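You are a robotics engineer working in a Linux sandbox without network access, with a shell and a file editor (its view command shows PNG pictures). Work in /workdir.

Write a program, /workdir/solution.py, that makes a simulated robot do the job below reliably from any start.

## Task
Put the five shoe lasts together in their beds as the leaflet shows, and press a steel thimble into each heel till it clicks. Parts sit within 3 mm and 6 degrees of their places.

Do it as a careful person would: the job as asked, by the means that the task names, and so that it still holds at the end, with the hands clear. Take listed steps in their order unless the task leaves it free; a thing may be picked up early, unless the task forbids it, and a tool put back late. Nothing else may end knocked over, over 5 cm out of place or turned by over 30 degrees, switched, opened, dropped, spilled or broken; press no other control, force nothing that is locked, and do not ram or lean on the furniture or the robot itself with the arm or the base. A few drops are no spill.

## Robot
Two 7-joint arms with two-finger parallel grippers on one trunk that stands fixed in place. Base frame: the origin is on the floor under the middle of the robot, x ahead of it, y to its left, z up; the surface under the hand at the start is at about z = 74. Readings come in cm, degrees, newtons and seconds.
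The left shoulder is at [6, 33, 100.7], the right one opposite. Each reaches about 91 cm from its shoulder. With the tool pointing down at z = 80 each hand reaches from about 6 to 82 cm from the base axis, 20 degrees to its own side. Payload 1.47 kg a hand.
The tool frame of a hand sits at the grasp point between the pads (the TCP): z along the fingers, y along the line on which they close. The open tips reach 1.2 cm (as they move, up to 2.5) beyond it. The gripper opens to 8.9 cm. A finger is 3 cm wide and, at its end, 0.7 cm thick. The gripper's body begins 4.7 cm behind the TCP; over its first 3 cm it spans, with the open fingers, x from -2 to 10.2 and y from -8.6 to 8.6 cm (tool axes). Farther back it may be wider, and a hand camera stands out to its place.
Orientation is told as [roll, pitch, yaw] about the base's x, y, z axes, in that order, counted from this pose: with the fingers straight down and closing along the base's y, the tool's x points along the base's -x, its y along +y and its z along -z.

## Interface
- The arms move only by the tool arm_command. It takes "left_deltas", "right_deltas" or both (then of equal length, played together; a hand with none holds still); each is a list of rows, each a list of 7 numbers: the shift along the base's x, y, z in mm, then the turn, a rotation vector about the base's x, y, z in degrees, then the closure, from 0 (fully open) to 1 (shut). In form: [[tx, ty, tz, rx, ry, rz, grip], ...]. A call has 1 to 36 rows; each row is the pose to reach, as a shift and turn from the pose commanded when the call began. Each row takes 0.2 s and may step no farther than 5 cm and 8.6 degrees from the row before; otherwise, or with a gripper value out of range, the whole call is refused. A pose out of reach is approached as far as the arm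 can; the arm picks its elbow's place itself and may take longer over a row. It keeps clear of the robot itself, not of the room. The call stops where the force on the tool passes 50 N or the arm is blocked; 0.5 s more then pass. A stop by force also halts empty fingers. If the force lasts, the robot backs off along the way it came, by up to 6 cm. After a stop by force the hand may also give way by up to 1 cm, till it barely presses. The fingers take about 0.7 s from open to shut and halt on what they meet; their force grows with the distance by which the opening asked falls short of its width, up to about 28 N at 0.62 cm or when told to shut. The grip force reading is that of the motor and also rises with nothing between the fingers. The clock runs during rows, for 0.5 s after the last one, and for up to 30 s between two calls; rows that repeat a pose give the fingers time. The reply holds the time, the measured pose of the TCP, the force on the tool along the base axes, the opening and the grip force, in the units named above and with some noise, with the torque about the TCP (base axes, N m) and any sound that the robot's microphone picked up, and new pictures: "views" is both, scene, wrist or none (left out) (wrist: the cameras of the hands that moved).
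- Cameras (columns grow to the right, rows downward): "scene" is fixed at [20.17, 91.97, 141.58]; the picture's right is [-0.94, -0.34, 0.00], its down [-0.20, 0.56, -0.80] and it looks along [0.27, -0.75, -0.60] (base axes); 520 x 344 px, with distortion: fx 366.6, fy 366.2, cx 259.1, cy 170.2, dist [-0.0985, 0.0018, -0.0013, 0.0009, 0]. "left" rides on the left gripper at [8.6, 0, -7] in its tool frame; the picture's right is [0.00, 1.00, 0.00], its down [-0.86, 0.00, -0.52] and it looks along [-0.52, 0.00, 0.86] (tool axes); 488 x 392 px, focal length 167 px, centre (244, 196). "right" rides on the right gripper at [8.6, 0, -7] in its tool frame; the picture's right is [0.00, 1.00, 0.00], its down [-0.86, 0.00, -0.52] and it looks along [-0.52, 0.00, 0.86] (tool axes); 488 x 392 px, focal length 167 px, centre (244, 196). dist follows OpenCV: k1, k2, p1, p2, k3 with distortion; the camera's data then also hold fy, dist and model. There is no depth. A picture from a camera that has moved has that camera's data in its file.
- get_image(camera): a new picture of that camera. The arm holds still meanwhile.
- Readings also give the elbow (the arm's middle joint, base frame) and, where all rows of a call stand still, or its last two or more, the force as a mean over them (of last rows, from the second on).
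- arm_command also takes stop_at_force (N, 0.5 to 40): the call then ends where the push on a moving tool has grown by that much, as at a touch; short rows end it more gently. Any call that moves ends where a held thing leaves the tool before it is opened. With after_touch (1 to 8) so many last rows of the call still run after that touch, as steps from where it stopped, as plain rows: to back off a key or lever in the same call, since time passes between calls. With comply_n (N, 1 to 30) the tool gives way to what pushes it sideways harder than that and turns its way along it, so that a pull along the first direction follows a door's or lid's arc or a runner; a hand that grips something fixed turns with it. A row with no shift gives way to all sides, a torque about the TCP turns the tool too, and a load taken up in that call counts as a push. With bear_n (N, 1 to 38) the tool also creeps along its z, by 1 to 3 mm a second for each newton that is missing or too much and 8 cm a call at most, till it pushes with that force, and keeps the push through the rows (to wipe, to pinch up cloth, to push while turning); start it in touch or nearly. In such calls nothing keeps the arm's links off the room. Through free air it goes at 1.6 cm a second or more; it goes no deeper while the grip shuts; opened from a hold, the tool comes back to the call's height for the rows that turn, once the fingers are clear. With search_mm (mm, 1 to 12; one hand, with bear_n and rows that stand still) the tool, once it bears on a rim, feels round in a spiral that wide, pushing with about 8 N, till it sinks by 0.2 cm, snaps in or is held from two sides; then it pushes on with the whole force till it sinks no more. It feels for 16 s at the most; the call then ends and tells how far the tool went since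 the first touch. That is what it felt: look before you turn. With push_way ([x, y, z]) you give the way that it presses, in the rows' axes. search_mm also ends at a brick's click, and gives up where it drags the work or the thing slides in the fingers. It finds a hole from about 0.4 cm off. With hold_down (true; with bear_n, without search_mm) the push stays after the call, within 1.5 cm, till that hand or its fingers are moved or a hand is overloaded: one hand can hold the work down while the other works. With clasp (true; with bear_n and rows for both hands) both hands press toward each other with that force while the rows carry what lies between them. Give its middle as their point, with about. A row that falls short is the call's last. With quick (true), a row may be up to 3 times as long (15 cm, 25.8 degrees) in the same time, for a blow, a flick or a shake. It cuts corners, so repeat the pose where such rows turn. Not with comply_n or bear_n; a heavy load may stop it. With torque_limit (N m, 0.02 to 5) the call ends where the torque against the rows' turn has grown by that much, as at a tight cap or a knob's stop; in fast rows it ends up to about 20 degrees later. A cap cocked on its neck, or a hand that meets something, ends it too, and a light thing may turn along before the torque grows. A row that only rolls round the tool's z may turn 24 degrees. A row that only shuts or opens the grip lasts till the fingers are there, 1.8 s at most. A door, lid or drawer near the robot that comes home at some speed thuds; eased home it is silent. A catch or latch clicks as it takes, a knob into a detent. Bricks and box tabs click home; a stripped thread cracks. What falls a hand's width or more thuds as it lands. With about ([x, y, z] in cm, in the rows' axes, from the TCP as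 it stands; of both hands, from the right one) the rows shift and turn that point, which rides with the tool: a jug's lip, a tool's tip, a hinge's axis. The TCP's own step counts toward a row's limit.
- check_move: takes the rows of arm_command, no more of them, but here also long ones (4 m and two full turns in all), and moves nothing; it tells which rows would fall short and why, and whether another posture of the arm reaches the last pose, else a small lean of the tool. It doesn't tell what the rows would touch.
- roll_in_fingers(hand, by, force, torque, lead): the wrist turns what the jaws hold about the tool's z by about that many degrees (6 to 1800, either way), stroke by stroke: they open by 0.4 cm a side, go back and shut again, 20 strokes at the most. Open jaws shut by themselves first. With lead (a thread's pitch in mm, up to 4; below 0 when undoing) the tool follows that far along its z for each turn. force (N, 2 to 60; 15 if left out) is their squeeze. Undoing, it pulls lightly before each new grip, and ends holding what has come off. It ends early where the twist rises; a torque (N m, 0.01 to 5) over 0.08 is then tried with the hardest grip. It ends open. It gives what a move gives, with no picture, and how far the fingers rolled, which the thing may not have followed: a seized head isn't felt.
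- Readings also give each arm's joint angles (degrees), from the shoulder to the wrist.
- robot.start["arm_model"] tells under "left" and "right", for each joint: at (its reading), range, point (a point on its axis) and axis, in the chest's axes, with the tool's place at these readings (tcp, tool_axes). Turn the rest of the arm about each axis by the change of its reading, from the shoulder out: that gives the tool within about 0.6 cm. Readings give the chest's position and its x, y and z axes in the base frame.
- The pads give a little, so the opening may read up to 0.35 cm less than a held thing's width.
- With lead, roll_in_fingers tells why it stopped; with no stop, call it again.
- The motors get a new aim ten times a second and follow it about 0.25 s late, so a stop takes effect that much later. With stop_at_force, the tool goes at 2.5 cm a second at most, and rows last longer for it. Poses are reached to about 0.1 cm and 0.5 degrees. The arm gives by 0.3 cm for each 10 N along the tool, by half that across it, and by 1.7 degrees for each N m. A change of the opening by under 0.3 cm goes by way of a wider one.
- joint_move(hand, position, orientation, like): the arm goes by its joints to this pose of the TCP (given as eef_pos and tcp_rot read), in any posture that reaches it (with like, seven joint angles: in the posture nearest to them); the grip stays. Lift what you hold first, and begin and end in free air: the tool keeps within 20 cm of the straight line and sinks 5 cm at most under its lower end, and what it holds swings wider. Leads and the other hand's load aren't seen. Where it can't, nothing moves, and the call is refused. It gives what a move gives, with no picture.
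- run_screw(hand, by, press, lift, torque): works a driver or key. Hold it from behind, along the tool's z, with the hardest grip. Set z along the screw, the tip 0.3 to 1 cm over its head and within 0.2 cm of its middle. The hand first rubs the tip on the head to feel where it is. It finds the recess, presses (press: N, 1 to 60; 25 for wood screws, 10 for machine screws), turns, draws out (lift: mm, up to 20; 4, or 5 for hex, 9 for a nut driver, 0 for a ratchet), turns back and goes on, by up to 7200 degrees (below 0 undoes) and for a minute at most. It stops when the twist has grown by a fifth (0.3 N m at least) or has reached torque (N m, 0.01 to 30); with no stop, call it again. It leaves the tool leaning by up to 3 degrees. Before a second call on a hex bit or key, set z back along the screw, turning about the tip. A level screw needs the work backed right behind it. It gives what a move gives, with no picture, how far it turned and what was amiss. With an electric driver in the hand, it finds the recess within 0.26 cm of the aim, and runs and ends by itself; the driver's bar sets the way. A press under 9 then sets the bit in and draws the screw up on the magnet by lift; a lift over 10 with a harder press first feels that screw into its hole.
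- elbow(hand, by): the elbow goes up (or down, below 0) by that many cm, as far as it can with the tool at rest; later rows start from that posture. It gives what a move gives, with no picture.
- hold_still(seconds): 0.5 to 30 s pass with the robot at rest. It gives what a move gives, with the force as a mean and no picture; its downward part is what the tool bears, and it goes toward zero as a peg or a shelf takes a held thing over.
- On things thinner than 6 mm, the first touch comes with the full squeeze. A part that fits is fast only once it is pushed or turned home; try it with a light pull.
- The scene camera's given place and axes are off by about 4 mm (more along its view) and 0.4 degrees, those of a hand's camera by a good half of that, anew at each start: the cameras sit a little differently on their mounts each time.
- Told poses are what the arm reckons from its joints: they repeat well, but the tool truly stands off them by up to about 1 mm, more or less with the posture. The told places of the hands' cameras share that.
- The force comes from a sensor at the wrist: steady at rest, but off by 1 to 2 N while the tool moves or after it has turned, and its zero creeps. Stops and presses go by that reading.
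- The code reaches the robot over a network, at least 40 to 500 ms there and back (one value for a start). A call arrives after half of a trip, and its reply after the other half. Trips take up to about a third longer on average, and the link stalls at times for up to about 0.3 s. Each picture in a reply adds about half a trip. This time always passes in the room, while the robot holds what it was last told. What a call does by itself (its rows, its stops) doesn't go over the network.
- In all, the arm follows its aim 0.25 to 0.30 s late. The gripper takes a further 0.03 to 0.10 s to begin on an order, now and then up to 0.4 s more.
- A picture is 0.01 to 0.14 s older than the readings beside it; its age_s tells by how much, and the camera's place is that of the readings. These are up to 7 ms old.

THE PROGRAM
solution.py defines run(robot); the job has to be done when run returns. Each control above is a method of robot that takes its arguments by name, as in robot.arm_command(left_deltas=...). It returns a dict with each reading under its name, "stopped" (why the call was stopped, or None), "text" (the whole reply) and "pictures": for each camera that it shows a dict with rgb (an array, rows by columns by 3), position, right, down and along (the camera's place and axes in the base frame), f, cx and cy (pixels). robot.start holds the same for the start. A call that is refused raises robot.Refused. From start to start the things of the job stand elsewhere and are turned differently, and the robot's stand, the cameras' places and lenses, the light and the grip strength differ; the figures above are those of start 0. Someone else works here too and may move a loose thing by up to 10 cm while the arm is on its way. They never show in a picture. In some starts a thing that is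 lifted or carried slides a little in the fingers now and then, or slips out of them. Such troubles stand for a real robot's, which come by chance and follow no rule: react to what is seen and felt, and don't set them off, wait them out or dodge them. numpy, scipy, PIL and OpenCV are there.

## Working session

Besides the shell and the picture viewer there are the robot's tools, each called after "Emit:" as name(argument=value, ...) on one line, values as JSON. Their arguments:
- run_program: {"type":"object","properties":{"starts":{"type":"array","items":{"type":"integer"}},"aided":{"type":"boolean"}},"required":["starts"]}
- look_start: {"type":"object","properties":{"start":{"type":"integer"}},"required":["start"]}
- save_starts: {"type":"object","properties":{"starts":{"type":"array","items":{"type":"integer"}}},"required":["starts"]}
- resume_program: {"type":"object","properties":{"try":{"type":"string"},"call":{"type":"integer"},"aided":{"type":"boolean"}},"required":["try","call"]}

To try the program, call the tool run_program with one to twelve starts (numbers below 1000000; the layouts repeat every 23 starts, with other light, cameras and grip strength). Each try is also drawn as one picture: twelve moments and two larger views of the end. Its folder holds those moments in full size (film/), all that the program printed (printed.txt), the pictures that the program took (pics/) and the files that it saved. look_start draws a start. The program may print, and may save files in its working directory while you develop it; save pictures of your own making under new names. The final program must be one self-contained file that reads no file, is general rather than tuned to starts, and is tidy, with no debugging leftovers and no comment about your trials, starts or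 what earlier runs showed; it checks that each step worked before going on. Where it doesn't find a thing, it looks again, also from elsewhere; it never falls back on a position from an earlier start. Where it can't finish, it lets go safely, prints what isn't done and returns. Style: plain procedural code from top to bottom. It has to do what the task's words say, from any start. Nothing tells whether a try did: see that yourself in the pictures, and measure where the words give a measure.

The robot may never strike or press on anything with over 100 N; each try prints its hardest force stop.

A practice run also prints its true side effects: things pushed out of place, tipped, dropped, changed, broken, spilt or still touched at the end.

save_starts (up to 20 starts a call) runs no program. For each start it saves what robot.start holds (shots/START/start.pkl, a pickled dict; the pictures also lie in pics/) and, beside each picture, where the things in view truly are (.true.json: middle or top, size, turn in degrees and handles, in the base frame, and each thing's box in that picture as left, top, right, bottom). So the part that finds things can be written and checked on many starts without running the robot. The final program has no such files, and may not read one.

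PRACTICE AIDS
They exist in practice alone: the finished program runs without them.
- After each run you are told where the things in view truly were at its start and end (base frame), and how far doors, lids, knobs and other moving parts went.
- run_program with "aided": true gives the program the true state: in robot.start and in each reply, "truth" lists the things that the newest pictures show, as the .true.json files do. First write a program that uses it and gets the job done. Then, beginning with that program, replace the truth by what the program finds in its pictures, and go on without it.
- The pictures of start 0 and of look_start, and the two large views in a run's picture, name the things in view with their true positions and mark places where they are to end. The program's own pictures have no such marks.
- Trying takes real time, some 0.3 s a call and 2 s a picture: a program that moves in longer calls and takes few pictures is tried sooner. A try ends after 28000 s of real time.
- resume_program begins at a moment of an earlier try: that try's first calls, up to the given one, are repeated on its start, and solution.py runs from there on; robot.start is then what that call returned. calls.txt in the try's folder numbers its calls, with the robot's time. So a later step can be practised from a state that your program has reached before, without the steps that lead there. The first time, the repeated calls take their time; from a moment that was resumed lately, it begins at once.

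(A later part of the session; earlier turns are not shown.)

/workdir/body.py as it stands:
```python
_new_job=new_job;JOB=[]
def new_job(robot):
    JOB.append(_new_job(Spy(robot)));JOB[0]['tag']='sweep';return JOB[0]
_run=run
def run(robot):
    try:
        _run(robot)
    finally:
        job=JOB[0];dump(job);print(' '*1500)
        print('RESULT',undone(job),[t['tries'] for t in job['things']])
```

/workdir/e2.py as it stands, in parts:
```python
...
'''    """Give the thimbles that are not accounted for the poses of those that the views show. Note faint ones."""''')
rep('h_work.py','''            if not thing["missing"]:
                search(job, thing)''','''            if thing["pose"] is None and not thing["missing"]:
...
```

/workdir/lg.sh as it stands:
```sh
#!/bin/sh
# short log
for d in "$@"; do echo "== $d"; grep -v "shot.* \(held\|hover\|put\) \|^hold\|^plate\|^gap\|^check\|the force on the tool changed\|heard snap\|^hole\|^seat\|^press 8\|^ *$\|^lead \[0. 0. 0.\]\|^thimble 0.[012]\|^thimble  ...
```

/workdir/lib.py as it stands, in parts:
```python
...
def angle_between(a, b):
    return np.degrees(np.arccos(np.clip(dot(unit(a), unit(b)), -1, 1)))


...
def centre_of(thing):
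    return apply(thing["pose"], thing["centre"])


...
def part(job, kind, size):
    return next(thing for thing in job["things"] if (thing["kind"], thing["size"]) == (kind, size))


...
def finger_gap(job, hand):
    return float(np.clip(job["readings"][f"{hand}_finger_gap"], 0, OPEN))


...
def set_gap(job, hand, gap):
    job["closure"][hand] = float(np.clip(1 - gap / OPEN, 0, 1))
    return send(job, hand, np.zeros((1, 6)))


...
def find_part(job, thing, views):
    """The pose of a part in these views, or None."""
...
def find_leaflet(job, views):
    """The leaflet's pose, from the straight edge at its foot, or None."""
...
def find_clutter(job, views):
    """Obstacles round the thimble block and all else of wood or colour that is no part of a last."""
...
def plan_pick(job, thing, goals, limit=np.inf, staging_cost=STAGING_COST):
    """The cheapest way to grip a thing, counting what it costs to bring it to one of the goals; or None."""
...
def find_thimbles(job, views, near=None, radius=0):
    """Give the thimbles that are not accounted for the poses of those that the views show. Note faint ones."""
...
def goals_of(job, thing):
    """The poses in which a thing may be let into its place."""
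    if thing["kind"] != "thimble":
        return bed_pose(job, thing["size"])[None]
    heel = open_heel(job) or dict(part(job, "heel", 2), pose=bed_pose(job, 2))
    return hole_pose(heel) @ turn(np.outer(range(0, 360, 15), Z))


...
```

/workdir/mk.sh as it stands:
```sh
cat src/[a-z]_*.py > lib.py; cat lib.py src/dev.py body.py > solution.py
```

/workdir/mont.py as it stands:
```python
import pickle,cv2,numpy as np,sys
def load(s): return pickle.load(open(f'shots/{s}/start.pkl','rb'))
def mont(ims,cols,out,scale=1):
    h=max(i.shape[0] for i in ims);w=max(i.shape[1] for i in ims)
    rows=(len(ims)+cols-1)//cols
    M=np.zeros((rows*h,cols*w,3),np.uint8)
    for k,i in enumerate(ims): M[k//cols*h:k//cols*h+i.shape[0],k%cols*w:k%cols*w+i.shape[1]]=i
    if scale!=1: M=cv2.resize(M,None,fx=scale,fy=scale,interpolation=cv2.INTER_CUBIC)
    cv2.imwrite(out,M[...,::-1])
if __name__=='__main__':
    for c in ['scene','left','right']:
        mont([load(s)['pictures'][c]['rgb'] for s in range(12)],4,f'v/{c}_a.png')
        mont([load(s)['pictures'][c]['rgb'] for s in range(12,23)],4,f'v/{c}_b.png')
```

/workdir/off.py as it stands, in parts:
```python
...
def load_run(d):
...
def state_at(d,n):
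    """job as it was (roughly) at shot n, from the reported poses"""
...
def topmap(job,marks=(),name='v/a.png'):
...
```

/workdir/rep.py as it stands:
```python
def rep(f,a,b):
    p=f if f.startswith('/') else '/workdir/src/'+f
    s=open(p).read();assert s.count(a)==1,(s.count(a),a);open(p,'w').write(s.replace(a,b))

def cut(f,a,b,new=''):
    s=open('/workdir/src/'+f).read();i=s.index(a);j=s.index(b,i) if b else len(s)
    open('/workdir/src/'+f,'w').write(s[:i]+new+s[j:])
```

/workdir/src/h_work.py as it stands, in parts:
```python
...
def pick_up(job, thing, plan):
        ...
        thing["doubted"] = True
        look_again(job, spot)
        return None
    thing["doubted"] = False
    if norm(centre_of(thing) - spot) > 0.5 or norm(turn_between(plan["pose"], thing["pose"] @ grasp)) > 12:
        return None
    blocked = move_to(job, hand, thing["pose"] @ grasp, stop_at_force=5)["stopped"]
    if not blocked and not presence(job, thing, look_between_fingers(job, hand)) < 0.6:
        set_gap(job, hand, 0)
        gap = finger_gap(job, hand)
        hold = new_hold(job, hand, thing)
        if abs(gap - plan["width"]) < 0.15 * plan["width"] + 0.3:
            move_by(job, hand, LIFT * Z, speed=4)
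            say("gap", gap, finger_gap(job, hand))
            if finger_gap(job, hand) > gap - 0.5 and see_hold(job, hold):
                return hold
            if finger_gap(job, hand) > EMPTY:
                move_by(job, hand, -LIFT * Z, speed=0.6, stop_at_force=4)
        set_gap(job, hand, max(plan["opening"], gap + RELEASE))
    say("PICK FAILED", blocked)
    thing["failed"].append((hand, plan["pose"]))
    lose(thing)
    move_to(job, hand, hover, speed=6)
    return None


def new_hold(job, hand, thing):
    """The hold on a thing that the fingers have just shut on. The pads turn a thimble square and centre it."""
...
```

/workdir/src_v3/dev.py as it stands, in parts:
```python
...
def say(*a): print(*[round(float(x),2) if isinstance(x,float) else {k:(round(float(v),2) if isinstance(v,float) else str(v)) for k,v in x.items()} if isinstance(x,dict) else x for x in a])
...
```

```bash
cd /workdir && cat > t20.py <<'E'
from off import *
job,V=state_at('023_start21',76) if 0 else load_run('023_start21')
S=V[2:24];job['leaflet']=find_leaflet(job,S)
for th in job['things'][:10]: th['pose']=find_part(job,th,S)
job['clutter']=find_clutter(job,S)
import lib;lib.say=print
find_thimbles(job,S)
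th=part(job,'forepart',2)
def show(p): print(None if p is None else ({k:v for k,v in p.items() if k!='pose'},'lean',angle_between(p['pose'][:3,2],-Z),'roll',np.degrees(np.arcsin(p['pose'][2,1])),'local',(np.linalg.inv(th['pose'])@p['pose'])[:3]))
for i in range(3):
    p=plan_pick(job,th,goals_of(job,th));show(p);th['failed'].append((p['hand'],p['pose']))
topmap(job,[centre_of(th)])
E
python t20.py
```

```text
thimble 0.7202976132725342 1.1402564 [0.66 0.54] [68.45 35.   75.5 ] [0. 0. 1.]
thimble 0.6388873234081603 1.0925461 [0.66 0.48] [57.94 16.68 75.5 ] [0. 0. 1.]
thimble 0.5506825340811147 1.0512605 [0.61 0.47] [57.64 -3.16 75.5 ] [0. 0. 1.]
thimble 0.6647031728695089 1.0368415 [0.66 0.51] [53.49 26.61 75.5 ] [0. 0. 1.]
thimble 0.5981661624088416 0.9802412 [0.63 0.51] [57.31 31.45 75.5 ] [0. 0. 1.]
thimble 0.08893033915027072 0.47755787 [0.31 0.31] [59.6  15.   76.42] [ 0.04 -1.    0.08]
thimble 0.045769184890806426 0.45160872 [0.31 0.28] [59.1  -6.2  76.42] [0.12 0.99 0.08]
thimble 0.07323284998184738 0.4184365 [0.22 0.27] [60.18 15.07 76.42] [-0.38 -0.92  0.08]
thimble 0.05778579618107285 0.41571352 [0.3  0.34] [60.1  -6.54 76.42] [ 0.34 -0.94  0.08]
thimble 0.02711203068698614 0.38746336 [0.29 0.26] [60.13 22.61 76.42] [-0.2   0.98  0.08]
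thimble 0.07741011534591932 0.37123293 [0.27 0.25] [60.    8.5  76.42] [-0.04  1.    0.08]
thimble -0.002608061122270995 0.3638109 [0.21 0.24] [62.11 -5.47 76.42] [-0.5  -0.86  0.08]
({'cost': np.float64(110.8252260315897), 'hand': 'left', 'opening': np.float64(8.5), 'width': np.float64(5.3), 'square': np.False_, 'direct': False}, 'lean', np.float64(31.1375557590616), 'roll', np.float64(-24.375544721309076), 'local', array([[-0.95, -0.19, -0.25,  3.09],
       [-0.06,  0.89, -0.44,  1.22],
       [ 0.31, -0.41, -0.86,  3.96]]))
({'cost': np.float64(110.8252260315897), 'hand': 'left', 'opening': np.float64(8.5), 'width': np.float64(5.3), 'square': np.False_, 'direct': False}, 'lean', np.float64(31.1375557590616), 'roll', np.float64(24.375544721309076), 'local', array([[ 0.95,  0.19, -0.25,  3.09],
       [ 0.06, -0.89, -0.44,  1.22],
       [-0.31,  0.41, -0.86,  3.96]]))
({'cost': np.float64(118.08668833939105), 'hand': 'left', 'opening': np.float64(8.5), 'width': np.float64(5.3), 'square': np.False_, 'direct': False}, 'lean', np.float64(53.032933538663144), 'roll', np.float64(-12.375544721309078), 'local', array([[-0.61, -0.55, -0.58,  3.58],
       [-0.21,  0.81, -0.55,  0.78],
       [ 0.77, -0.21, -0.61,  3.39]]))
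corner [ 44.14 -38.09  75.4 ] [105.52  71.91  75.4 ]
```

View /workdir/v/a.png

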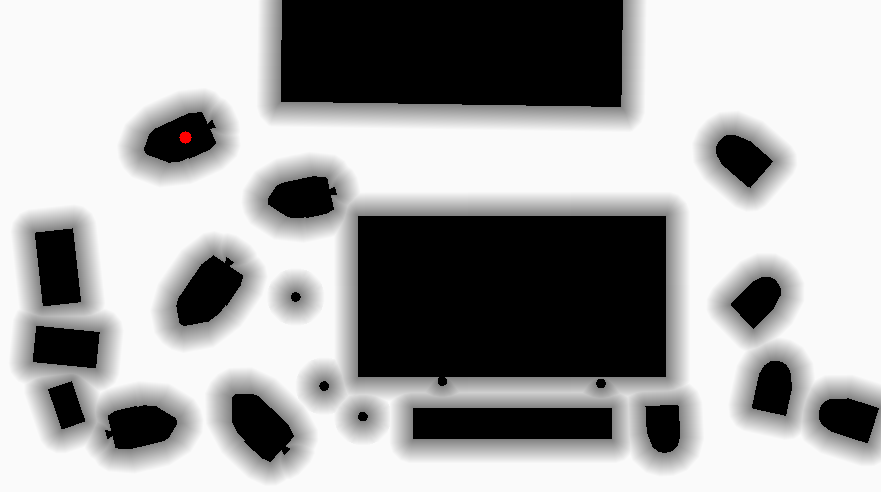

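```bash
cd /workdir && python - <<'E'
from rep import *
rep('h_work.py','''        set_gap(job, hand, 0)
        gap = finger_gap(job, hand)
        hold = new_hold(job, hand, thing)
        if abs(gap - plan["width"]) < 0.15 * plan["width"] + 0.3:
''','''        leeway = 0.15 * plan["width"] + 0.3
        set_gap(job, hand, plan["width"] - leeway - 0.5)  # so that one finger alone cannot push it far
        if finger_gap(job, hand) > plan["width"] - leeway:
            set_gap(job, hand, 0)
        gap, hold = finger_gap(job, hand), new_hold(job, hand, thing)
        if abs(gap - plan["width"]) < leeway:
''')
rep('h_work.py','say("PICK FAILED", blocked)','say("PICK FAILED", blocked, locals().get("gap"))')
s=open('lg.sh').read().replace(r'^thimble 0.[012]\|^thimble 0.3[0-4 ]',r'^thimble -\|^thimble 0.0')
open('lg.sh','w').write(s)
E
cp body_main.py body.py; sh mk.sh; python -c "import solution"
```

```text
(no output)
```

Emit:
run_program(starts=[21,20,11,3,14,18], aided=true)

```text
start 21: the program ran to its end; ended at 843 s after 514 calls; force stops 0; side effects: none; picture: runs/024_start21/film.png
truly, at the start (base frame, cm): yellow last forepart middle [80.7, 34.4, 76.7], turned 12.0 degrees; yellow last heel middle [51.9, -10.9, 76.8], turned -87.0 degrees; green last forepart middle [52.2, 54.2, 76.7], turned -167.0 degrees; green last heel middle [68.2, -22.9, 76.8], turned 44.0 degrees; orange last forepart middle [88.0, 49.7, 76.7], turned 25.0 degrees; orange last heel middle [57.2, -24.7, 76.8], turned 78.0 degrees; blue last forepart middle [52.4, 39.7, 76.7], turned -43.0 degrees; blue last heel middle [85.9, -20.6, 76.8], turned 139.0 degrees; red last forepart middle [68.7, 46.2, 76.7], turned 56.0 degrees; red last heel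 middle [53.4, -33.8, 76.8], turned 162.0 degrees; steel thimble middle [57.3, 31.5, 75.4], turned -18.0 degrees; steel thimble middle [53.5, 26.6, 75.4], turned -175.0 degrees; steel thimble middle [68.4, 35.0, 75.4], turned -78.0 degrees; steel thimble middle [57.9, 16.7, 75.4], turned -67.0 degrees; steel thimble middle [57.6, -3.1, 75.4], turned -72.0 degrees; thimble block middle [52.5, 8.0, 74.8], turned -90.0 degrees
truly, at the end (base frame, cm): yellow last forepart middle [70.8, 22.9, 77.9], turned -90.0 degrees; yellow last heel middle [64.0, 22.9, 78.0], turned -89.0 degrees; green last forepart middle [71.4, 15.4, 77.9], turned -90.0 degrees; green last heel middle [64.3, 15.6, 78.0], turned -90.0 degrees; orange last forepart middle [71.9, 8.0, 77.9], turned -90.0 degrees; orange last heel middle [64.5, 8.1, 78.0], turned -91.0 degrees; blue last forepart middle [72.2, 0.6, 77.9], turned -90.0 degrees; blue last heel middle [64.4, 0.7, 78.0], turned -90.0 degrees; red last forepart middle [72.8, -6.8, 77.9], turned -90.0 degrees; red last heel middle [64.6, -6.7, 78.0], turned -90.0 degrees; steel thimble middle [63.8, 15.5, 79.7], turned -169.0 degrees; steel thimble middle [63.8, 8.0, 79.7], turned 168.0 degrees; steel thimble middle [63.6, 22.8, 79.7], turned -82.0 degrees; steel thimble middle [63.6, 0.6, 79.7], turned 40.0 degrees
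ap
press 8 [0.13 0.08 0.47] [-1.7, -0.7, 8.1]
seat orange forepart 3 1.0 [ 0.21  0.04 -0.12] [-0.23 -0.34 -0.77]
seat blue forepart 3 0.93 [ 0.03  0.04 -0.12] [-0.37 -0.39  0.13]
seat red forepart 3 0.9 [-0.05 -0.02  0.02] [-0.43 -1.19 -0.02]
seat orange heel 3 0.89 [ 0.08  0.08 -0.06] [-0.54  0.49 -0.15]
seat blue heel 3 0.91 [-0.06  0.   -0.05] [-0.69  0.2   0.37]
seat red heel 3 0.88 [-0.03 -0.03  0.01] [-0.76  0.78  0.01]
seat yellow forepart 3 0.88 [0.04 0.05 0.06] [-0.07  1.21  1.16]
seat green forepart 3 0.94 [ 0.21  0.12 -0.14] [ 0.19 -1.14 -1.19]
seat orange forepart 3 0.98 [ 0.18  0.03 -0.03] [ 0.29 -0.18 -0.31]
seat yellow heel 3 0.94 [-0.08  0.02  0.02] [-0.66 -0.03  0.51]
seat green heel 3 0.86 [0.1  0.18 0.02] [ 1.07  0.32 -0.47]
seat orange heel 3 1.0 [0.14 0.08 0.02] [ 0.45 -0.02 -0.49]
All five lasts are together, with their thimbles.
{'joint_move': (106, 209), 'arm_command': (256, 476), 'get_image': (152, 129)}
                                                                                                                                                                                                                                                                                                                                                                                                                                                                                                                                                                                                                                                                                                                                                                                                                                                                                                                                                                                                                                                                                                                                                                                                                                                                                                                                                                                                                                                                                                                 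                                           
RESULT [] [2, 1, 3, 1, 2, 1, 1, 1, 2, 1, 1, 1, 2, 1, 1]

start 20: the program ran to its end; ended at 749 s after 448 calls; force stops 0; side effects: none; picture: runs/024_start20/film.png
truly, at the start (base frame, cm): yellow last forepart middle [63.3, 30.5, 76.7], turned -85.0 degrees; yellow last heel middle [55.7, -27.0, 76.8], turned 132.0 degrees; green last forepart middle [49.1, 25.1, 76.7], turned 150.0 degrees; green last heel middle [79.9, -3.2, 76.8], turned -156.0 degrees; orange last forepart middle [60.5, 50.5, 76.7], turned 75.0 degrees; orange last heel middle [68.8, -34.0, 76.8], turned -101.0 degrees; blue last forepart middle [76.2, 30.7, 76.7], turned -100.0 degrees; blue last heel middle [75.2, -22.3, 76.8], turned 129.0 degrees; red last forepart middle [45.9, 37.6, 76.7], turned -89.0 degrees; red last heel middle [58.3, -36.9, 76.8], turned 17.0 degrees; steel thimble middle [76.4, 3.6, 75.4], turned 3.0 degrees; steel thimble middle [53.1, -19.9, 75.4], turned 140.0 degrees; steel thimble middle [45.2, -16.8, 75.4], turned -68.0 degrees; steel thimble middle [67.6, -23.1, 75.4], turned 20.0 degrees; steel thimble middle [43.0, 7.5, 75.4], turned 142.0 degrees; beeswax middle [57.2, 59.0, 75.1], turned -95.0 degrees
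truly, at the end (base frame, cm): yellow last forepart middle [66.0, 17.8, 77.9], turned -90.0 degrees; yellow last heel middle [59.2, 17.9, 78.0], turned -90.0 degrees; green last forepart middle [66.4, 10.5, 77.9], turned -90.0 degrees; green last heel middle [59.3, 10.5, 78.0], turned -90.0 degrees; orange last forepart middle [66.8, 3.0, 77.9], turned -90.0 degrees; orange last heel middle [59.4, 3.2, 78.0], turned -90.0 degrees; blue last forepart middle [67.4, -4.4, 77.9], turned -89.0 degrees; blue last heel middle [59.6, -4.3, 78.0], turned -89.0 degrees; red last forepart middle [67.8, -11.8, 77.9], turned -90.0 degrees; red last heel middle [59.7, -11.6, 78.0], turned -90.0 degrees; steel thimble middle [58.8, 10.4, 79.7], turned 15.0 degrees; steel thimble middle [58.8, -4.5, 79.7], turned 49.0 degrees; steel thimble middle [58.8, 3.1, 79.7], turned -53.0 degrees; steel thimble middle [58.8, -11.8, 79.7], turned -74.0 degrees; steel thimble middle [58.9, 17.8, 79.7], turned 128.0 degrees
truly, parts that move: pink box inner wall turns from 90 (shut) to 0 (open) degrees: 0 at the start, 0 to 0 on the way, 0 at the end
d snap
press 8 [0.07 0.08 0.43] [-2.1, -1.4, 7.8]
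seat orange forepart 3 0.93 [ 0.16  0.04 -0.11] [-0.17  0.   -0.53]
seat blue forepart 3 0.98 [ 0.19 -0.03 -0.03] [0.16 0.08 0.41]
seat red forepart 3 0.97 [ 0.17  0.02 -0.02] [-0.41 -0.02  0.17]
seat orange heel 3 0.92 [0.08 0.04 0.02] [-1.07  0.04 -0.53]
seat blue heel 3 0.88 [ 0.12 -0.06  0.01] [0.34 0.02 0.57]
seat red heel 3 0.93 [0.13 0.04 0.07] [-0.43  0.24 -0.15]
seat yellow forepart 3 0.97 [ 0.19 -0.09  0.04] [-0.47 -0.07  0.18]
seat green forepart 3 0.87 [ 0.23  0.07 -0.06] [-0.41 -0.97 -0.91]
seat orange forepart 3 0.89 [ 0.2   0.05 -0.1 ] [-0.02 -0.34 -0.81]
seat yellow heel 3 0.84 [ 0.22 -0.12  0.05] [-0.85 -0.21 -0.38]
seat green heel 3 0.75 [ 0.17  0.06 -0.02] [0.01 0.41 0.05]
seat orange heel 3 0.86 [ 0.09  0.1  -0.02] [-0.5   0.37 -0.52]
All five lasts are together, with their thimbles.
{'joint_move': (77, 156), 'arm_command': (231, 437), 'get_image': (140, 127)}
                                                                                                                                                                                                                                                                                                                                                                                                                                                                                                                                                                                                                                                                                                                                                                                                                                                                                                                                                                                                                                                                                                                                                                                                                                                                                                                                                                                                                                                                                                                                                            
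RESULT [] [2, 1, 1, 1, 2, 1, 2, 1, 1, 1, 1, 1, 1, 1, 1]

start 11: the program ran to its end; ended at 713 s after 456 calls; force stops 0; side effects: none; picture: runs/024_start11/film.png
truly, at the start (base frame, cm): yellow last forepart middle [77.7, 26.1, 76.7], turned 168.0 degrees; yellow last heel middle [69.9, -21.5, 76.8], turned -7.0 degrees; green last forepart middle [54.8, 32.9, 76.7], turned 14.0 degrees; green last heel middle [58.8, -27.4, 76.8], turned 90.0 degrees; orange last forepart middle [54.4, 53.1, 76.7], turned 96.0 degrees; orange last heel middle [79.7, 4.3, 76.8], turned 172.0 degrees; blue last forepart middle [71.3, 39.0, 76.7], turned -85.0 degrees; blue last heel middle [79.3, -20.7, 76.8], turned -51.0 degrees; red last forepart middle [53.9, 43.4, 76.7], turned -93.0 degrees; red last heel middle [75.7, -30.6, 76.8], turned -142.0 degrees; steel thimble middle [46.6, 26.5, 75.4], turned 17.0 degrees; steel thimble middle [44.5, 39.0, 75.4], turned 150.0 degrees; steel thimble middle [51.4, 7.2, 75.4], turned 63.0 degrees; steel thimble middle [72.8, -13.9, 75.4], turned 51.0 degrees; steel thimble middle [80.1, -4.6, 75.4], turned -106.0 degrees; thimble block middle [47.5, 8.0, 74.8], turned -90.0 degrees
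truly, at the end (base frame, cm): yellow last forepart middle [65.8, 22.8, 77.9], turned -90.0 degrees; yellow last heel middle [59.1, 22.9, 78.0], turned -90.0 degrees; green last forepart middle [66.3, 15.4, 77.9], turned -90.0 degrees; green last heel middle [59.2, 15.5, 78.0], turned -90.0 degrees; orange last forepart middle [66.9, 8.0, 77.9], turned -90.0 degrees; orange last heel middle [59.5, 8.1, 78.0], turned -90.0 degrees; blue last forepart middle [67.3, 0.6, 77.9], turned -89.0 degrees; blue last heel middle [59.5, 0.6, 78.0], turned -89.0 degrees; red last forepart middle [67.9, -6.8, 77.9], turned -90.0 degrees; red last heel middle [59.8, -6.7, 78.0], turned -90.0 degrees; steel thimble middle [58.7, 15.4, 79.7], turned 52.0 degrees; steel thimble middle [58.7, 22.8, 79.7], turned -166.0 degrees; steel thimble middle [58.8, 8.0, 79.7], turned 77.0 degrees
s 8 [0.13 0.04 0.38] [-2.6, -1.2, 7.6]
seat orange forepart 3 0.9 [ 0.28  0.06 -0.19] [ 0.05 -0.32 -0.54]
seat blue forepart 3 0.92 [ 0.11  0.04 -0.09] [-0.25 -0.27  0.57]
seat red forepart 3 0.99 [ 0.22  0.   -0.03] [-0.17 -0.07  0.16]
seat orange heel 3 0.85 [ 0.07  0.01 -0.05] [-1.04  0.65  0.67]
seat blue heel 3 0.94 [ 0.03 -0.08 -0.01] [-0.01  0.41  0.58]
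seat red heel 3 0.93 [ 0.16 -0.04  0.04] [-0.29  0.34 -0.03]
seat yellow forepart 3 0.89 [ 0.14 -0.   -0.1 ] [-0.4   0.03  0.01]
seat green forepart 3 0.81 [ 0.11  0.06 -0.13] [ 0.13 -0.87 -0.94]
seat orange forepart 3 0.85 [ 0.21  0.02 -0.  ] [ 0.09 -0.13 -0.2 ]
seat yellow heel 3 0.92 [ 0.04 -0.06  0.01] [-2.32 -0.38 -0.65]
seat green heel 3 0.81 [-0.    0.08  0.02] [ 1.57  0.11 -0.06]
seat orange heel 3 0.87 [0.15 0.01 0.06] [ 0.15 -0.08 -0.11]
All five lasts are together, with their thimbles.
{'joint_move': (86, 164), 'arm_command': (231, 423), 'get_image': (139, 121)}
                                                                                                                                                                                                                                                                                                                                                                                                                                                                                                                                                                                                                                                                                                                                                                                                                                                                                                                                                                                                                                                                                                                                                                                                                                                                                                                                                                                                                                                                                                                                                            
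RESULT [] [2, 1, 1, 1, 1, 2, 1, 2, 1, 1, 1, 1, 1, 1, 1]

start 3: the program ran to its end; ended at 811 s after 483 calls; force stops 0; side effects: none; picture: runs/024_start3/film.png
truly, at the start (base frame, cm): yellow last forepart middle [74.8, 53.3, 76.7], turned -78.0 degrees; yellow last heel middle [85.5, -1.4, 76.8], turned -27.0 degrees; green last forepart middle [54.0, 32.6, 76.7], turned -108.0 degrees; green last heel middle [49.1, -9.8, 76.8], turned -17.0 degrees; orange last forepart middle [59.5, 45.5, 76.7], turned 90.0 degrees; orange last heel middle [54.8, -18.8, 76.8], turned 21.0 degrees; blue last forepart middle [68.8, 34.9, 76.7], turned 2.0 degrees; blue last heel middle [73.0, -16.0, 76.8], turned 130.0 degrees; red last forepart middle [83.1, 39.4, 76.7], turned 86.0 degrees; red last heel middle [75.8, -27.1, 76.8], turned 18.0 degrees; steel thimble middle [47.8, 1.6, 75.4], turned 70.0 degrees; steel thimble middle [83.2, 6.5, 75.4], turned -175.0 degrees; steel thimble middle [45.7, 19.5, 75.4], turned -166.0 degrees; steel thimble middle [48.6, 26.0, 75.4], turned -95.0 degrees; steel thimble middle [47.2, 8.1, 75.4], turned -16.0 degrees; thimble block middle [52.5, 8.0, 74.8], turned -90.0 degrees
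truly, at the end (base frame, cm): yellow last forepart middle [70.8, 22.8, 77.9], turned -89.0 degrees; yellow last heel middle [64.0, 22.8, 78.0], turned -89.0 degrees; green last forepart middle [71.2, 15.4, 77.9], turned -91.0 degrees; green last heel middle [64.1, 15.6, 78.0], turned -91.0 degrees; orange last forepart middle [71.9, 8.0, 77.9], turned -90.0 degrees; orange last heel middle [64.4, 8.1, 78.0], turned -90.0 degrees; blue last forepart middle [72.3, 0.7, 77.9], turned -89.0 degrees; blue last heel middle [64.5, 0.7, 78.0], turned -89.0 degrees; red last forepart middle [72.8, -6.8, 77.9], turned -90.0 degrees; red last heel middle [64.7, -6.7, 78.0], turned -90.0 degrees; steel thimble middle [63.7, 0.6, 79.7], turned -135.0 degrees; steel thimble middle [63.6, 15.5, 79.7], turned 101.0 degrees; steel thimble middle [63.7, 22.7, 79.7], turned -109.0 degrees; steel thimble middle [63.8, 8.0, 79.7], turned -163.0 degrees
p
press 8 [0.1  0.11 0.42] [-2.7, -0.6, 8.0]
seat orange forepart 3 0.94 [ 0.16 -0.01 -0.05] [-0.33 -0.03  0.1 ]
seat blue forepart 3 0.96 [ 0.17  0.06 -0.07] [-0.1   0.18  0.73]
seat red forepart 3 1.0 [ 0.14  0.01 -0.07] [ 0.07 -0.1   0.29]
seat orange heel 3 0.93 [ 0.1  -0.03 -0.03] [-1.05  0.03 -0.01]
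seat blue heel 3 0.9 [-0.   -0.03 -0.01] [0.33 0.05 0.5 ]
seat red heel 3 0.94 [0.07 0.01 0.05] [-0.19  0.36  0.05]
seat yellow forepart 3 0.98 [ 0.02  0.   -0.04] [-0.39 -0.35  0.64]
seat green forepart 3 0.87 [-0.04  0.07 -0.13] [ 0.06 -1.21 -1.06]
seat orange forepart 3 1.0 [ 0.14  0.04 -0.07] [-0.23 -0.04 -0.12]
seat yellow heel 3 0.95 [-0.04 -0.09 -0.04] [-0.7   0.05  0.55]
seat green heel 3 0.83 [-0.07  0.09 -0.02] [ 0.43 -0.21 -0.78]
seat orange heel 3 1.0 [ 0.11  0.02 -0.01] [ 0.54 -0.33  0.02]
All five lasts are together, with their thimbles.
{'joint_move': (91, 181), 'arm_command': (242, 445), 'get_image': (150, 139)}
                                                                                                                                                                                                                                                                                                                                                                                                                                                                                                                                                                                                                                                                                                                                                                                                                                                                                                                                                                                                                                                                                                                                                                                                                                                                                                                                                                                                                                                                                                                                                            
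RESULT [] [2, 1, 1, 2, 2, 2, 1, 1, 1, 1, 1, 1, 1, 1, 1]

start 14: the program ran to its end; ended at 810 s after 511 calls; force stops 0; side effects: none; picture: runs/024_start14/film.png
truly, at the start (base frame, cm): yellow last forepart middle [66.0, 28.7, 76.7], turned -7.0 degrees; yellow last heel middle [79.6, -26.1, 76.8], turned 23.0 degrees; green last forepart middle [44.7, 13.7, 76.7], turned -175.0 degrees; green last heel middle [64.8, -32.9, 76.8], turned -88.0 degrees; orange last forepart middle [49.7, 35.8, 76.7], turned -94.0 degrees; orange last heel middle [72.2, -43.9, 76.8], turned 14.0 degrees; blue last forepart middle [66.1, 19.0, 76.7], turned 85.0 degrees; blue last heel middle [55.9, -45.0, 76.8], turned -111.0 degrees; red last forepart middle [49.9, 25.0, 76.7], turned -88.0 degrees; red last heel middle [51.5, -34.5, 76.8], turned -139.0 degrees; steel thimble middle [37.5, 34.3, 75.4], turned 150.0 degrees; steel thimble middle [46.6, -1.2, 75.4], turned 159.0 degrees; steel thimble middle [38.8, 11.5, 75.4], turned -38.0 degrees; steel thimble middle [44.8, -33.2, 75.4], turned -167.0 degrees; steel thimble middle [45.3, -41.5, 75.4], turned 159.0 degrees; thimble block middle [42.5, -7.0, 74.8], turned -90.0 degrees
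truly, at the end (base frame, cm): yellow last forepart middle [60.8, 7.8, 77.9], turned -90.0 degrees; yellow last heel middle [54.1, 7.8, 78.0], turned -90.0 degrees; green last forepart middle [61.4, 0.5, 77.9], turned -90.0 degrees; green last heel middle [54.3, 0.6, 78.0], turned -90.0 degrees; orange last forepart middle [61.8, -7.0, 77.9], turned -89.0 degrees; orange last heel middle [54.4, -7.0, 78.0], turned -90.0 degrees; blue last forepart middle [62.4, -14.4, 77.9], turned -90.0 degrees; blue last heel middle [54.7, -14.3, 78.0], turned -90.0 degrees; red last forepart middle [62.7, -21.8, 77.9], turned -89.0 degrees; red last heel middle [54.6, -21.8, 78.0], turned -89.0 degrees; steel thimble middle [53.7, 7.7, 79.7], turned -76.0 degrees; steel thimble middle [53.8, -7.1, 79.7], turned -165.0 degrees; steel thimble middle [53.8, 0.5, 79.7], turned 161.0 degrees; steel thimble middle [53.9, -14.4, 79.7], turned 74.0 degrees; steel thimble middle [53.7, -21.9, 79.7], turned 47.0 degrees; cream jar middle [44.5, 49.5, 75.5], turned -90.0 degrees
w -1.1/0 tilt 0.0/0 [54.4, -7.0, 78.0]
seat orange forepart 3 0.99 [ 0.02 -0.02  0.  ] [-0.34 -0.17  0.48]
seat blue forepart 3 0.96 [ 0.21  0.02 -0.01] [ 0.04  0.45 -0.16]
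seat red forepart 3 0.99 [ 0.01  0.07 -0.03] [-0.14 -0.16  0.93]
seat orange heel 3 0.91 [ 0.02 -0.05 -0.04] [-0.53  0.58  0.62]
seat blue heel 3 0.97 [ 0.16  0.03 -0.  ] [-0.14  0.13 -0.75]
seat red heel 3 0.97 [ 0.02  0.   -0.02] [ 0.66 -1.13  0.83]
seat yellow forepart 3 1.0 [-0.03 -0.04  0.  ] [-0.08  0.22  1.02]
seat green forepart 3 0.84 [ 0.13  0.05 -0.01] [ 0.17 -0.03 -0.03]
seat orange forepart 3 0.97 [ 0.15 -0.04 -0.09] [ 0.38 -0.14  0.41]
seat yellow heel 3 0.87 [-0.07 -0.05 -0.05] [-0.51  0.72  0.92]
seat green heel 3 0.88 [ 0.08  0.08 -0.03] [0.22 0.4  0.34]
seat orange heel 3 0.54 [ 0.   -0.01 -0.21] [-1.12  0.16  2.51]
All five lasts are together, with their thimbles.
{'joint_move': (89, 168), 'arm_command': (270, 493), 'get_image': (152, 118)}
                                                                                                                                                                                                                                                                                                                                                                                                                                                                                                                                                                                                                                                                                                                                                                                                                                                                                                                                                                                                                                                                                                                                                                                                                                                                                                                                                                                                                                                                                                                                                            
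RESULT [] [1, 1, 1, 1, 2, 2, 1, 2, 1, 1, 1, 1, 1, 1, 1]

start 18: the program ran to its end; ended at 794 s after 516 calls; force stops 0; side effects: none; picture: runs/024_start18/film.png
truly, at the start (base frame, cm): yellow last forepart middle [75.3, 37.3, 76.7], turned -90.0 degrees; yellow last heel middle [48.1, -33.2, 76.8], turned 172.0 degrees; green last forepart middle [58.5, 34.3, 76.7], turned 101.0 degrees; green last heel middle [61.8, -30.3, 76.8], turned -30.0 degrees; orange last forepart middle [41.4, 44.8, 76.7], turned 25.0 degrees; orange last heel middle [78.8, -2.8, 76.8], turned -148.0 degrees; blue last forepart middle [80.0, 24.2, 76.7], turned -37.0 degrees; blue last heel middle [47.2, -21.8, 76.8], turned 34.0 degrees; red last forepart middle [53.9, 44.8, 76.7], turned -97.0 degrees; red last heel middle [71.0, -34.4, 76.8], turned -83.0 degrees; steel thimble middle [49.3, 35.1, 75.4], turned -24.0 degrees; steel thimble middle [41.1, 2.7, 75.4], turned -167.0 degrees; steel thimble middle [42.6, -5.5, 75.4], turned 154.0 degrees; steel thimble middle [51.1, 13.6, 75.4], turned 95.0 degrees; steel thimble middle [82.1, -15.9, 75.4], turned -95.0 degrees; thimble block middle [47.5, -2.0, 74.8], turned -90.0 degrees
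truly, at the end (base frame, cm): yellow last forepart middle [65.8, 12.8, 77.9], turned -90.0 degrees; yellow last heel middle [59.0, 12.9, 78.0], turned -90.0 degrees; green last forepart middle [66.4, 5.4, 77.9], turned -91.0 degrees; green last heel middle [59.2, 5.6, 78.0], turned -91.0 degrees; orange last forepart middle [66.9, -2.0, 77.9], turned -89.0 degrees; orange last heel middle [59.4, -2.0, 78.0], turned -89.0 degrees; blue last forepart middle [67.3, -9.4, 77.9], turned -90.0 degrees; blue last heel middle [59.5, -9.2, 78.0], turned -91.0 degrees; red last forepart middle [67.7, -16.8, 77.9], turned -89.0 degrees; red last heel middle [59.7, -16.8, 78.0], turned -89.0 degrees; steel thimble middle [58.7, 12.8, 79.7], turned -58.0 degrees; steel thimble middle [58.8, -2.1, 79.7], turned -146.0 degrees; steel thimble middle [58.7, -9.3, 79.7], turned 162.0 degrees; steel thimble middle [58.7, 5.5, 79.7], turned -150.0 degrees; steel thimble middle [58.7, -16.9, 79.7], turned 11.0 degrees
p
press 8 [0.08 0.08 0.4 ] [-2.8, -0.4, 8.0]
seat orange forepart 3 0.97 [ 0.19 -0.04 -0.05] [-0.57 -0.03  0.45]
seat blue forepart 3 0.98 [ 0.11 -0.04 -0.01] [-0.06  0.33 -0.39]
seat red forepart 3 0.99 [-0.02  0.01  0.07] [-0.75 -0.8   1.15]
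seat orange heel 3 0.92 [ 0.08 -0.11 -0.02] [-0.02  0.35  1.07]
seat blue heel 3 0.9 [0.04 0.04 0.01] [-0.46  0.08 -1.17]
seat red heel 3 0.92 [ 0.05 -0.09  0.04] [-0.2  -0.04  0.65]
seat yellow forepart 3 0.98 [ 0.11  0.02 -0.13] [-0.2  -0.1  -0.02]
seat green forepart 3 0.94 [ 0.2  0.  -0.1] [-0.14  0.14 -1.39]
seat orange forepart 3 0.93 [ 0.18 -0.04 -0.05] [ 0.63 -0.64  0.53]
seat yellow heel 3 0.89 [-0.02 -0.01 -0.05] [-0.83  0.12  0.04]
seat green heel 3 0.89 [0.06 0.09 0.02] [-0.48  0.41 -1.32]
seat orange heel 3 0.86 [ 0.15 -0.12  0.05] [-0.23 -0.08  0.68]
All five lasts are together, with their thimbles.
{'joint_move': (82, 163), 'arm_command': (276, 514), 'get_image': (158, 128)}
                                                                                                                                                                                                                                                                                                                                                                                                                                                                                                                                                                                                                                                                                                                                                                                                                                                                                                                                                                                                                                                                                                                                                                                                                                                                                                                                                                                                                                                                                                                                                            
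RESULT [] [2, 1, 1, 1, 2, 1, 1, 2, 1, 1, 1, 1, 1, 1, 1]
```

```bash
cd /workdir; ./lg.sh 024_start21 024_start20 024_start11 024_start3 024_start14 024_start18 | grep -v "^plan.* [0-9.]*, '[a-z]*', [0-9.]*, [0-9.]*,  \[\|^thimble 0.[4-9]" | cut -c1-140
```

```text
== 024_start21
plan orange forepart 110.91, 'left', 8.5, 5.3, 'square': 'False', 'direct': 'False'} [ 0.51 -0.04 -0.86] [ 0.45 -0.83  0.31]
PICK FAILED None 4.65
   [72] shot 28 found orange forepart est-true [ 0.12  0.05 -0.03] yaw 115.2/115 tilt 0.2/0 [88.7, 49.6, 76.7]
plan orange forepart 117.37, 'left', 8.5, 5.3, 'square': 'False', 'direct': 'False'} [ 0.68 -0.23 -0.69] [-0.53  0.49 -0.69]
staging 22.2 (array([60.54, 35.58, 74.  ]), array([0., 0., 1.]))
   [90] shot 33 staged orange forepart est-true [ 0.02  0.13 -0.02] yaw 61.8/61 tilt 0.0/0 [62.6, 39.4, 76.7]
plan yellow forepart 59.04, 'left', 8.22, 5.02, 'square': 'False', 'direct': 'False'} [ 0.2  -0.46 -0.87] [ 0.35 -0.79  0.5 ]
staging 9.24 (array([56.17, 48.95, 74.  ]), array([0., 0., 1.]))
   [153] shot 52 staged yellow forepart est-true [ 0.08  0.05 -0.01] yaw 90.1/90 tilt 0.0/0 [56.1, 52.7, 76.7]
staging 7.98 (array([66.57, 50.95, 74.  ]), array([0., 0., 1.]))
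   [192] shot 64 staged red forepart est-true [ 0.05 -0.05 -0.  ] yaw -90.2/-90 tilt 0.0/0 [66.6, 46.5, 76.7]
ROUTE 0.14 [ 34.97 -32.97 114.69] [ 53.13 -34.5   84.1 ]
plan blue heel 47.73, 'right', 7.67, 4.47, 'direct': 'False'} [ 0.4   0.46 -0.79] [0.52 0.59 0.62]
staging 13.79 (array([ 54.86, -19.94,  74.  ]), array([0., 0., 1.]))
   [346] shot 107 staged blue heel est-true [ 0.13 -0.06  0.01] yaw 150.2/150 tilt 0.0/0 [57.5, -21.5, 76.8]
All five lasts are together, with their thimbles.
{'joint_move': (106, 209), 'arm_command': (256, 476), 'get_image': (152, 129)}
RESULT [] [2, 1, 3, 1, 2, 1, 1, 1, 2, 1, 1, 1, 2, 1, 1]
== 024_start20
PICK FAILED None 5.12
   [112] shot 42 found yellow forepart est-true [ 0.03 -0.04 -0.05] yaw 5.8/6 tilt 0.0/0 [62.9, 30.3, 76.7]
plan red forepart 35.0, 'left', 8.78, 5.58, 'direct': 'False'} [ 0. -0. -1.] [1.   0.02 0.  ]
staging 21.02 (array([52.08, 33.38, 74.  ]), array([0., 0., 1.]))
   [149] shot 55 staged red forepart est-true [-0.    0.01  0.01] yaw 0.1/0 tilt 0.0/0 [56.6, 33.3, 76.7]
plan green heel 46.38, 'right', 8.9, 6.18, 'direct': 'False'} [ 0.46  0.2  -0.87] [0.8  0.34 0.5 ]
staging 13.91 (array([ 42.58, -35.57,  74.  ]), array([0., 0., 1.]))
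   [231] shot 81 staged green heel est-true [-0.03 -0.14  0.  ] yaw 149.9/150 tilt 0.0/0 [45.3, -37.1, 76.8]
All five lasts are together, with their thimbles.
{'joint_move': (77, 156), 'arm_command': (231, 437), 'get_image': (140, 127)}
RESULT [] [2, 1, 1, 1, 2, 1, 2, 1, 1, 1, 1, 1, 1, 1, 1]
== 024_start11
plan yellow forepart 50.17, 'left', 8.22, 5.02, 'square': 'False', 'direct': 'False'} [ 0.14  0.31 -0.94] [-0.38 -0.86 -0.34]
staging 7.56 (array([ 42.58, -20.09,  74.  ]), array([0., 0., 1.]))
   [115] shot 42 staged yellow forepart est-true [-0.03  0.06 -0.  ] yaw 29.3/29 tilt 0.0/0 [45.8, -18.3, 76.7]
plan orange heel 46.84, 'left', 8.9, 6.45, 'direct': 'False'} [ 0.49 -0.07 -0.87] [ 0.86 -0.12  0.5 ]
staging 6.44 (array([58.71, 38.4 , 74.  ]), array([0., 0., 1.]))
   [193] shot 68 staged orange heel est-true [0.03 0.05 0.  ] yaw -0.1/0 tilt 0.0/0 [55.5, 38.5, 76.8]
plan yellow heel 36.03, 'right', 7.32, 4.12, 'direct': 'False'} [-0.  0. -1.] [0.12 0.99 0.  ]
staging 4.21 (array([ 54.09, -24.37,  74.  ]), array([0., 0., 1.]))
   [250] shot 85 staged yellow heel est-true [ 0.08 -0.03  0.  ] yaw -90.6/-90 tilt 0.0/0 [54.2, -21.4, 76.8]
All five lasts are together, with their thimbles.
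{'joint_move': (86, 164), 'arm_command': (231, 423), 'get_image': (139, 121)}
RESULT [] [2, 1, 1, 1, 1, 2, 1, 2, 1, 1, 1, 1, 1, 1, 1]
== 024_start3
LOST yellow forepart [68.77 22.96 83.07]
  [115] stop: [[69.12, 24.39, 83.63]] (left hand): the held thing left the tool; the commanded pose is now the measured 
   [123] shot 46 found yellow forepart est-true [-0.03  0.04 -0.05] yaw -37.4/-38 tilt 8.1/8 [73.7, 21.4, 78.5]
plan red forepart 39.99, 'left', 8.78, 5.58, 'direct': 'False'} [ 0.34 -0.03 -0.94] [ 0.94 -0.07  0.34]
staging 9.75 (array([56.18, 37.91, 74.  ]), array([0., 0., 1.]))
   [159] shot 58 staged red forepart est-true [-0.02  0.02  0.  ] yaw 90.2/90 tilt 0.0/0 [56.2, 42.5, 76.7]
staging 8.25 (array([54.24, 38.39, 74.  ]), array([0., 0., 1.]))
  [191] stop: [[68.78, 33.79, 86.58]] (left hand): the held thing left the tool; the commanded pose is now the measured 
LOST blue forepart [68.79 33.74 86.62]
   [198] shot 71 found blue forepart est-true [ 0.02 -0.16 -0.  ] yaw 95.5/95 tilt 0.0/0 [67.7, 35.3, 76.7]
plan yellow heel 87.52, 'right', 6.84, 3.64, 'square': 'False', 'direct': 'False'} [ 0.5   0.61 -0.62] [0.39 0.47 0.79]
staging 22.33 (array([ 54.44, -18.6 ,  74.  ]), array([0., 0., 1.]))
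  [276] stop: [[50.74, -18.23, 83.44]] in row 4 (right hand): the held thing left the tool; the commanded pose is now the
LOST yellow heel [ 50.72 -18.26  83.51]
   [283] shot 97 found yellow heel est-true [ 0.03 -0.03  0.  ] yaw -20.2/-20 tilt 0.0/0 [52.1, -18.5, 76.8]
All five lasts are together, with their thimbles.
{'joint_move': (91, 181), 'arm_command': (242, 445), 'get_image': (150, 139)}
RESULT [] [2, 1, 1, 2, 2, 2, 1, 1, 1, 1, 1, 1, 1, 1, 1]
== 024_start14
plan red forepart 35.0, 'left', 8.78, 5.58, 'direct': 'False'} [-0.  0. -1.] [1.   0.04 0.  ]
staging 17.1 (array([53.65, 32.96, 74.  ]), array([0., 0., 1.]))
   [134] shot 49 staged red forepart est-true [-0.06  0.    0.02] yaw -89.7/-90 tilt 0.0/0 [53.7, 28.5, 76.7]
lead [0.17 0.   0.  ] [0.18 0.06 0.04] 0.03 [0.0, 0.0, 0.2]
lead [0.17 0.   0.  ] [0.21 0.08 0.03] 0.02 [-0.6, -0.6, 2.8]
plan yellow heel 41.23, 'right', 8.9, 5.91, 'direct': 'False'} [ 0.16  0.07 -0.98] [0.91 0.37 0.17]
staging 13.28 (array([52.78, 24.87, 74.  ]), array([0., 0., 1.]))
BLOCKED 74.81
staging 4.29 (array([ 70.01, -36.61,  74.  ]), array([0., 0., 1.]))
ROUTE 0.05 [55.14 23.17 81.77] [ 67.12 -36.58  85.33]
   [270] shot 85 staged yellow heel est-true [ 0.08 -0.    0.01] yaw -0.0/0 tilt 0.0/0 [67.0, -36.5, 76.8]
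   [477] shot 141 found orange heel est-true [0.2  0.19 0.2 ] yaw 3.8/1 tilt 4.7/0 [54.5, -7.0, 78.0]
All five lasts are together, with their thimbles.
{'joint_move': (89, 168), 'arm_command': (270, 493), 'get_image': (152, 118)}
RESULT [] [1, 1, 1, 1, 2, 2, 1, 2, 1, 1, 1, 1, 1, 1, 1]
== 024_start18
PICK FAILED None 5.12
   [115] shot 42 found yellow forepart est-true [-0.03  0.03 -0.02] yaw 0.2/0 tilt 0.0/0 [75.3, 37.3, 76.7]
plan red forepart 41.05, 'left', 6.78, 5.58, 'direct': 'False'} [ 0.  0. -1.] [ 0.99 -0.12  0.  ]
staging 13.21 (array([60.12, 32.01, 74.  ]), array([0., 0., 1.]))
   [153] shot 54 staged red forepart est-true [0.   0.04 0.01] yaw -89.8/-90 tilt 0.0/0 [60.2, 27.5, 76.7]
lead [0.17 0.   0.  ] [ 0.13 -0.06  4.34] 4.32 [-0.1, 0.1, 0.1]
lead [0.09 0.15 0.  ] [-0.01  0.21  4.34] 4.33 [-0.2, 0.0, -0.2]
lead [-0.08  0.15  0.  ] [-0.21  0.1   4.21] 4.2 [-0.8, -0.3, -0.2]
lead [-0.17  0.    0.  ] [-0.27  0.06  4.3 ] 4.29 [-0.1, 0.2, 0.4]
lead [-0.09 -0.15  0.  ] [-0.16 -0.17  4.24] 4.21 [-0.4, 0.0, 0.3]
lead [ 0.08 -0.15  0.  ] [ 0.04 -0.19  4.28] 4.23 [-0.5, -0.1, 0.3]
staging 13.5 (array([57.25, 29.63, 74.  ]), array([0., 0., 1.]))
   [263] shot 88 staged orange heel est-true [0.03 0.08 0.  ] yaw 60.0/60 tilt 0.0/0 [55.5, 26.8, 76.8]
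   [270] shot 91 found orange heel est-true [ 0.01 -0.02  0.  ] yaw 59.5/60 tilt 0.0/0 [55.5, 26.8, 76.8]
lead [0.17 0.   0.  ] [0.14 0.06 0.01] 0.01 [-0.4, -0.3, 2.5]
All five lasts are together, with their thimbles.
{'joint_move': (82, 163), 'arm_command': (276, 514), 'get_image': (158, 128)}
RESULT [] [2, 1, 1, 1, 2, 1, 1, 2, 1, 1, 1, 1, 1, 1, 1]
```

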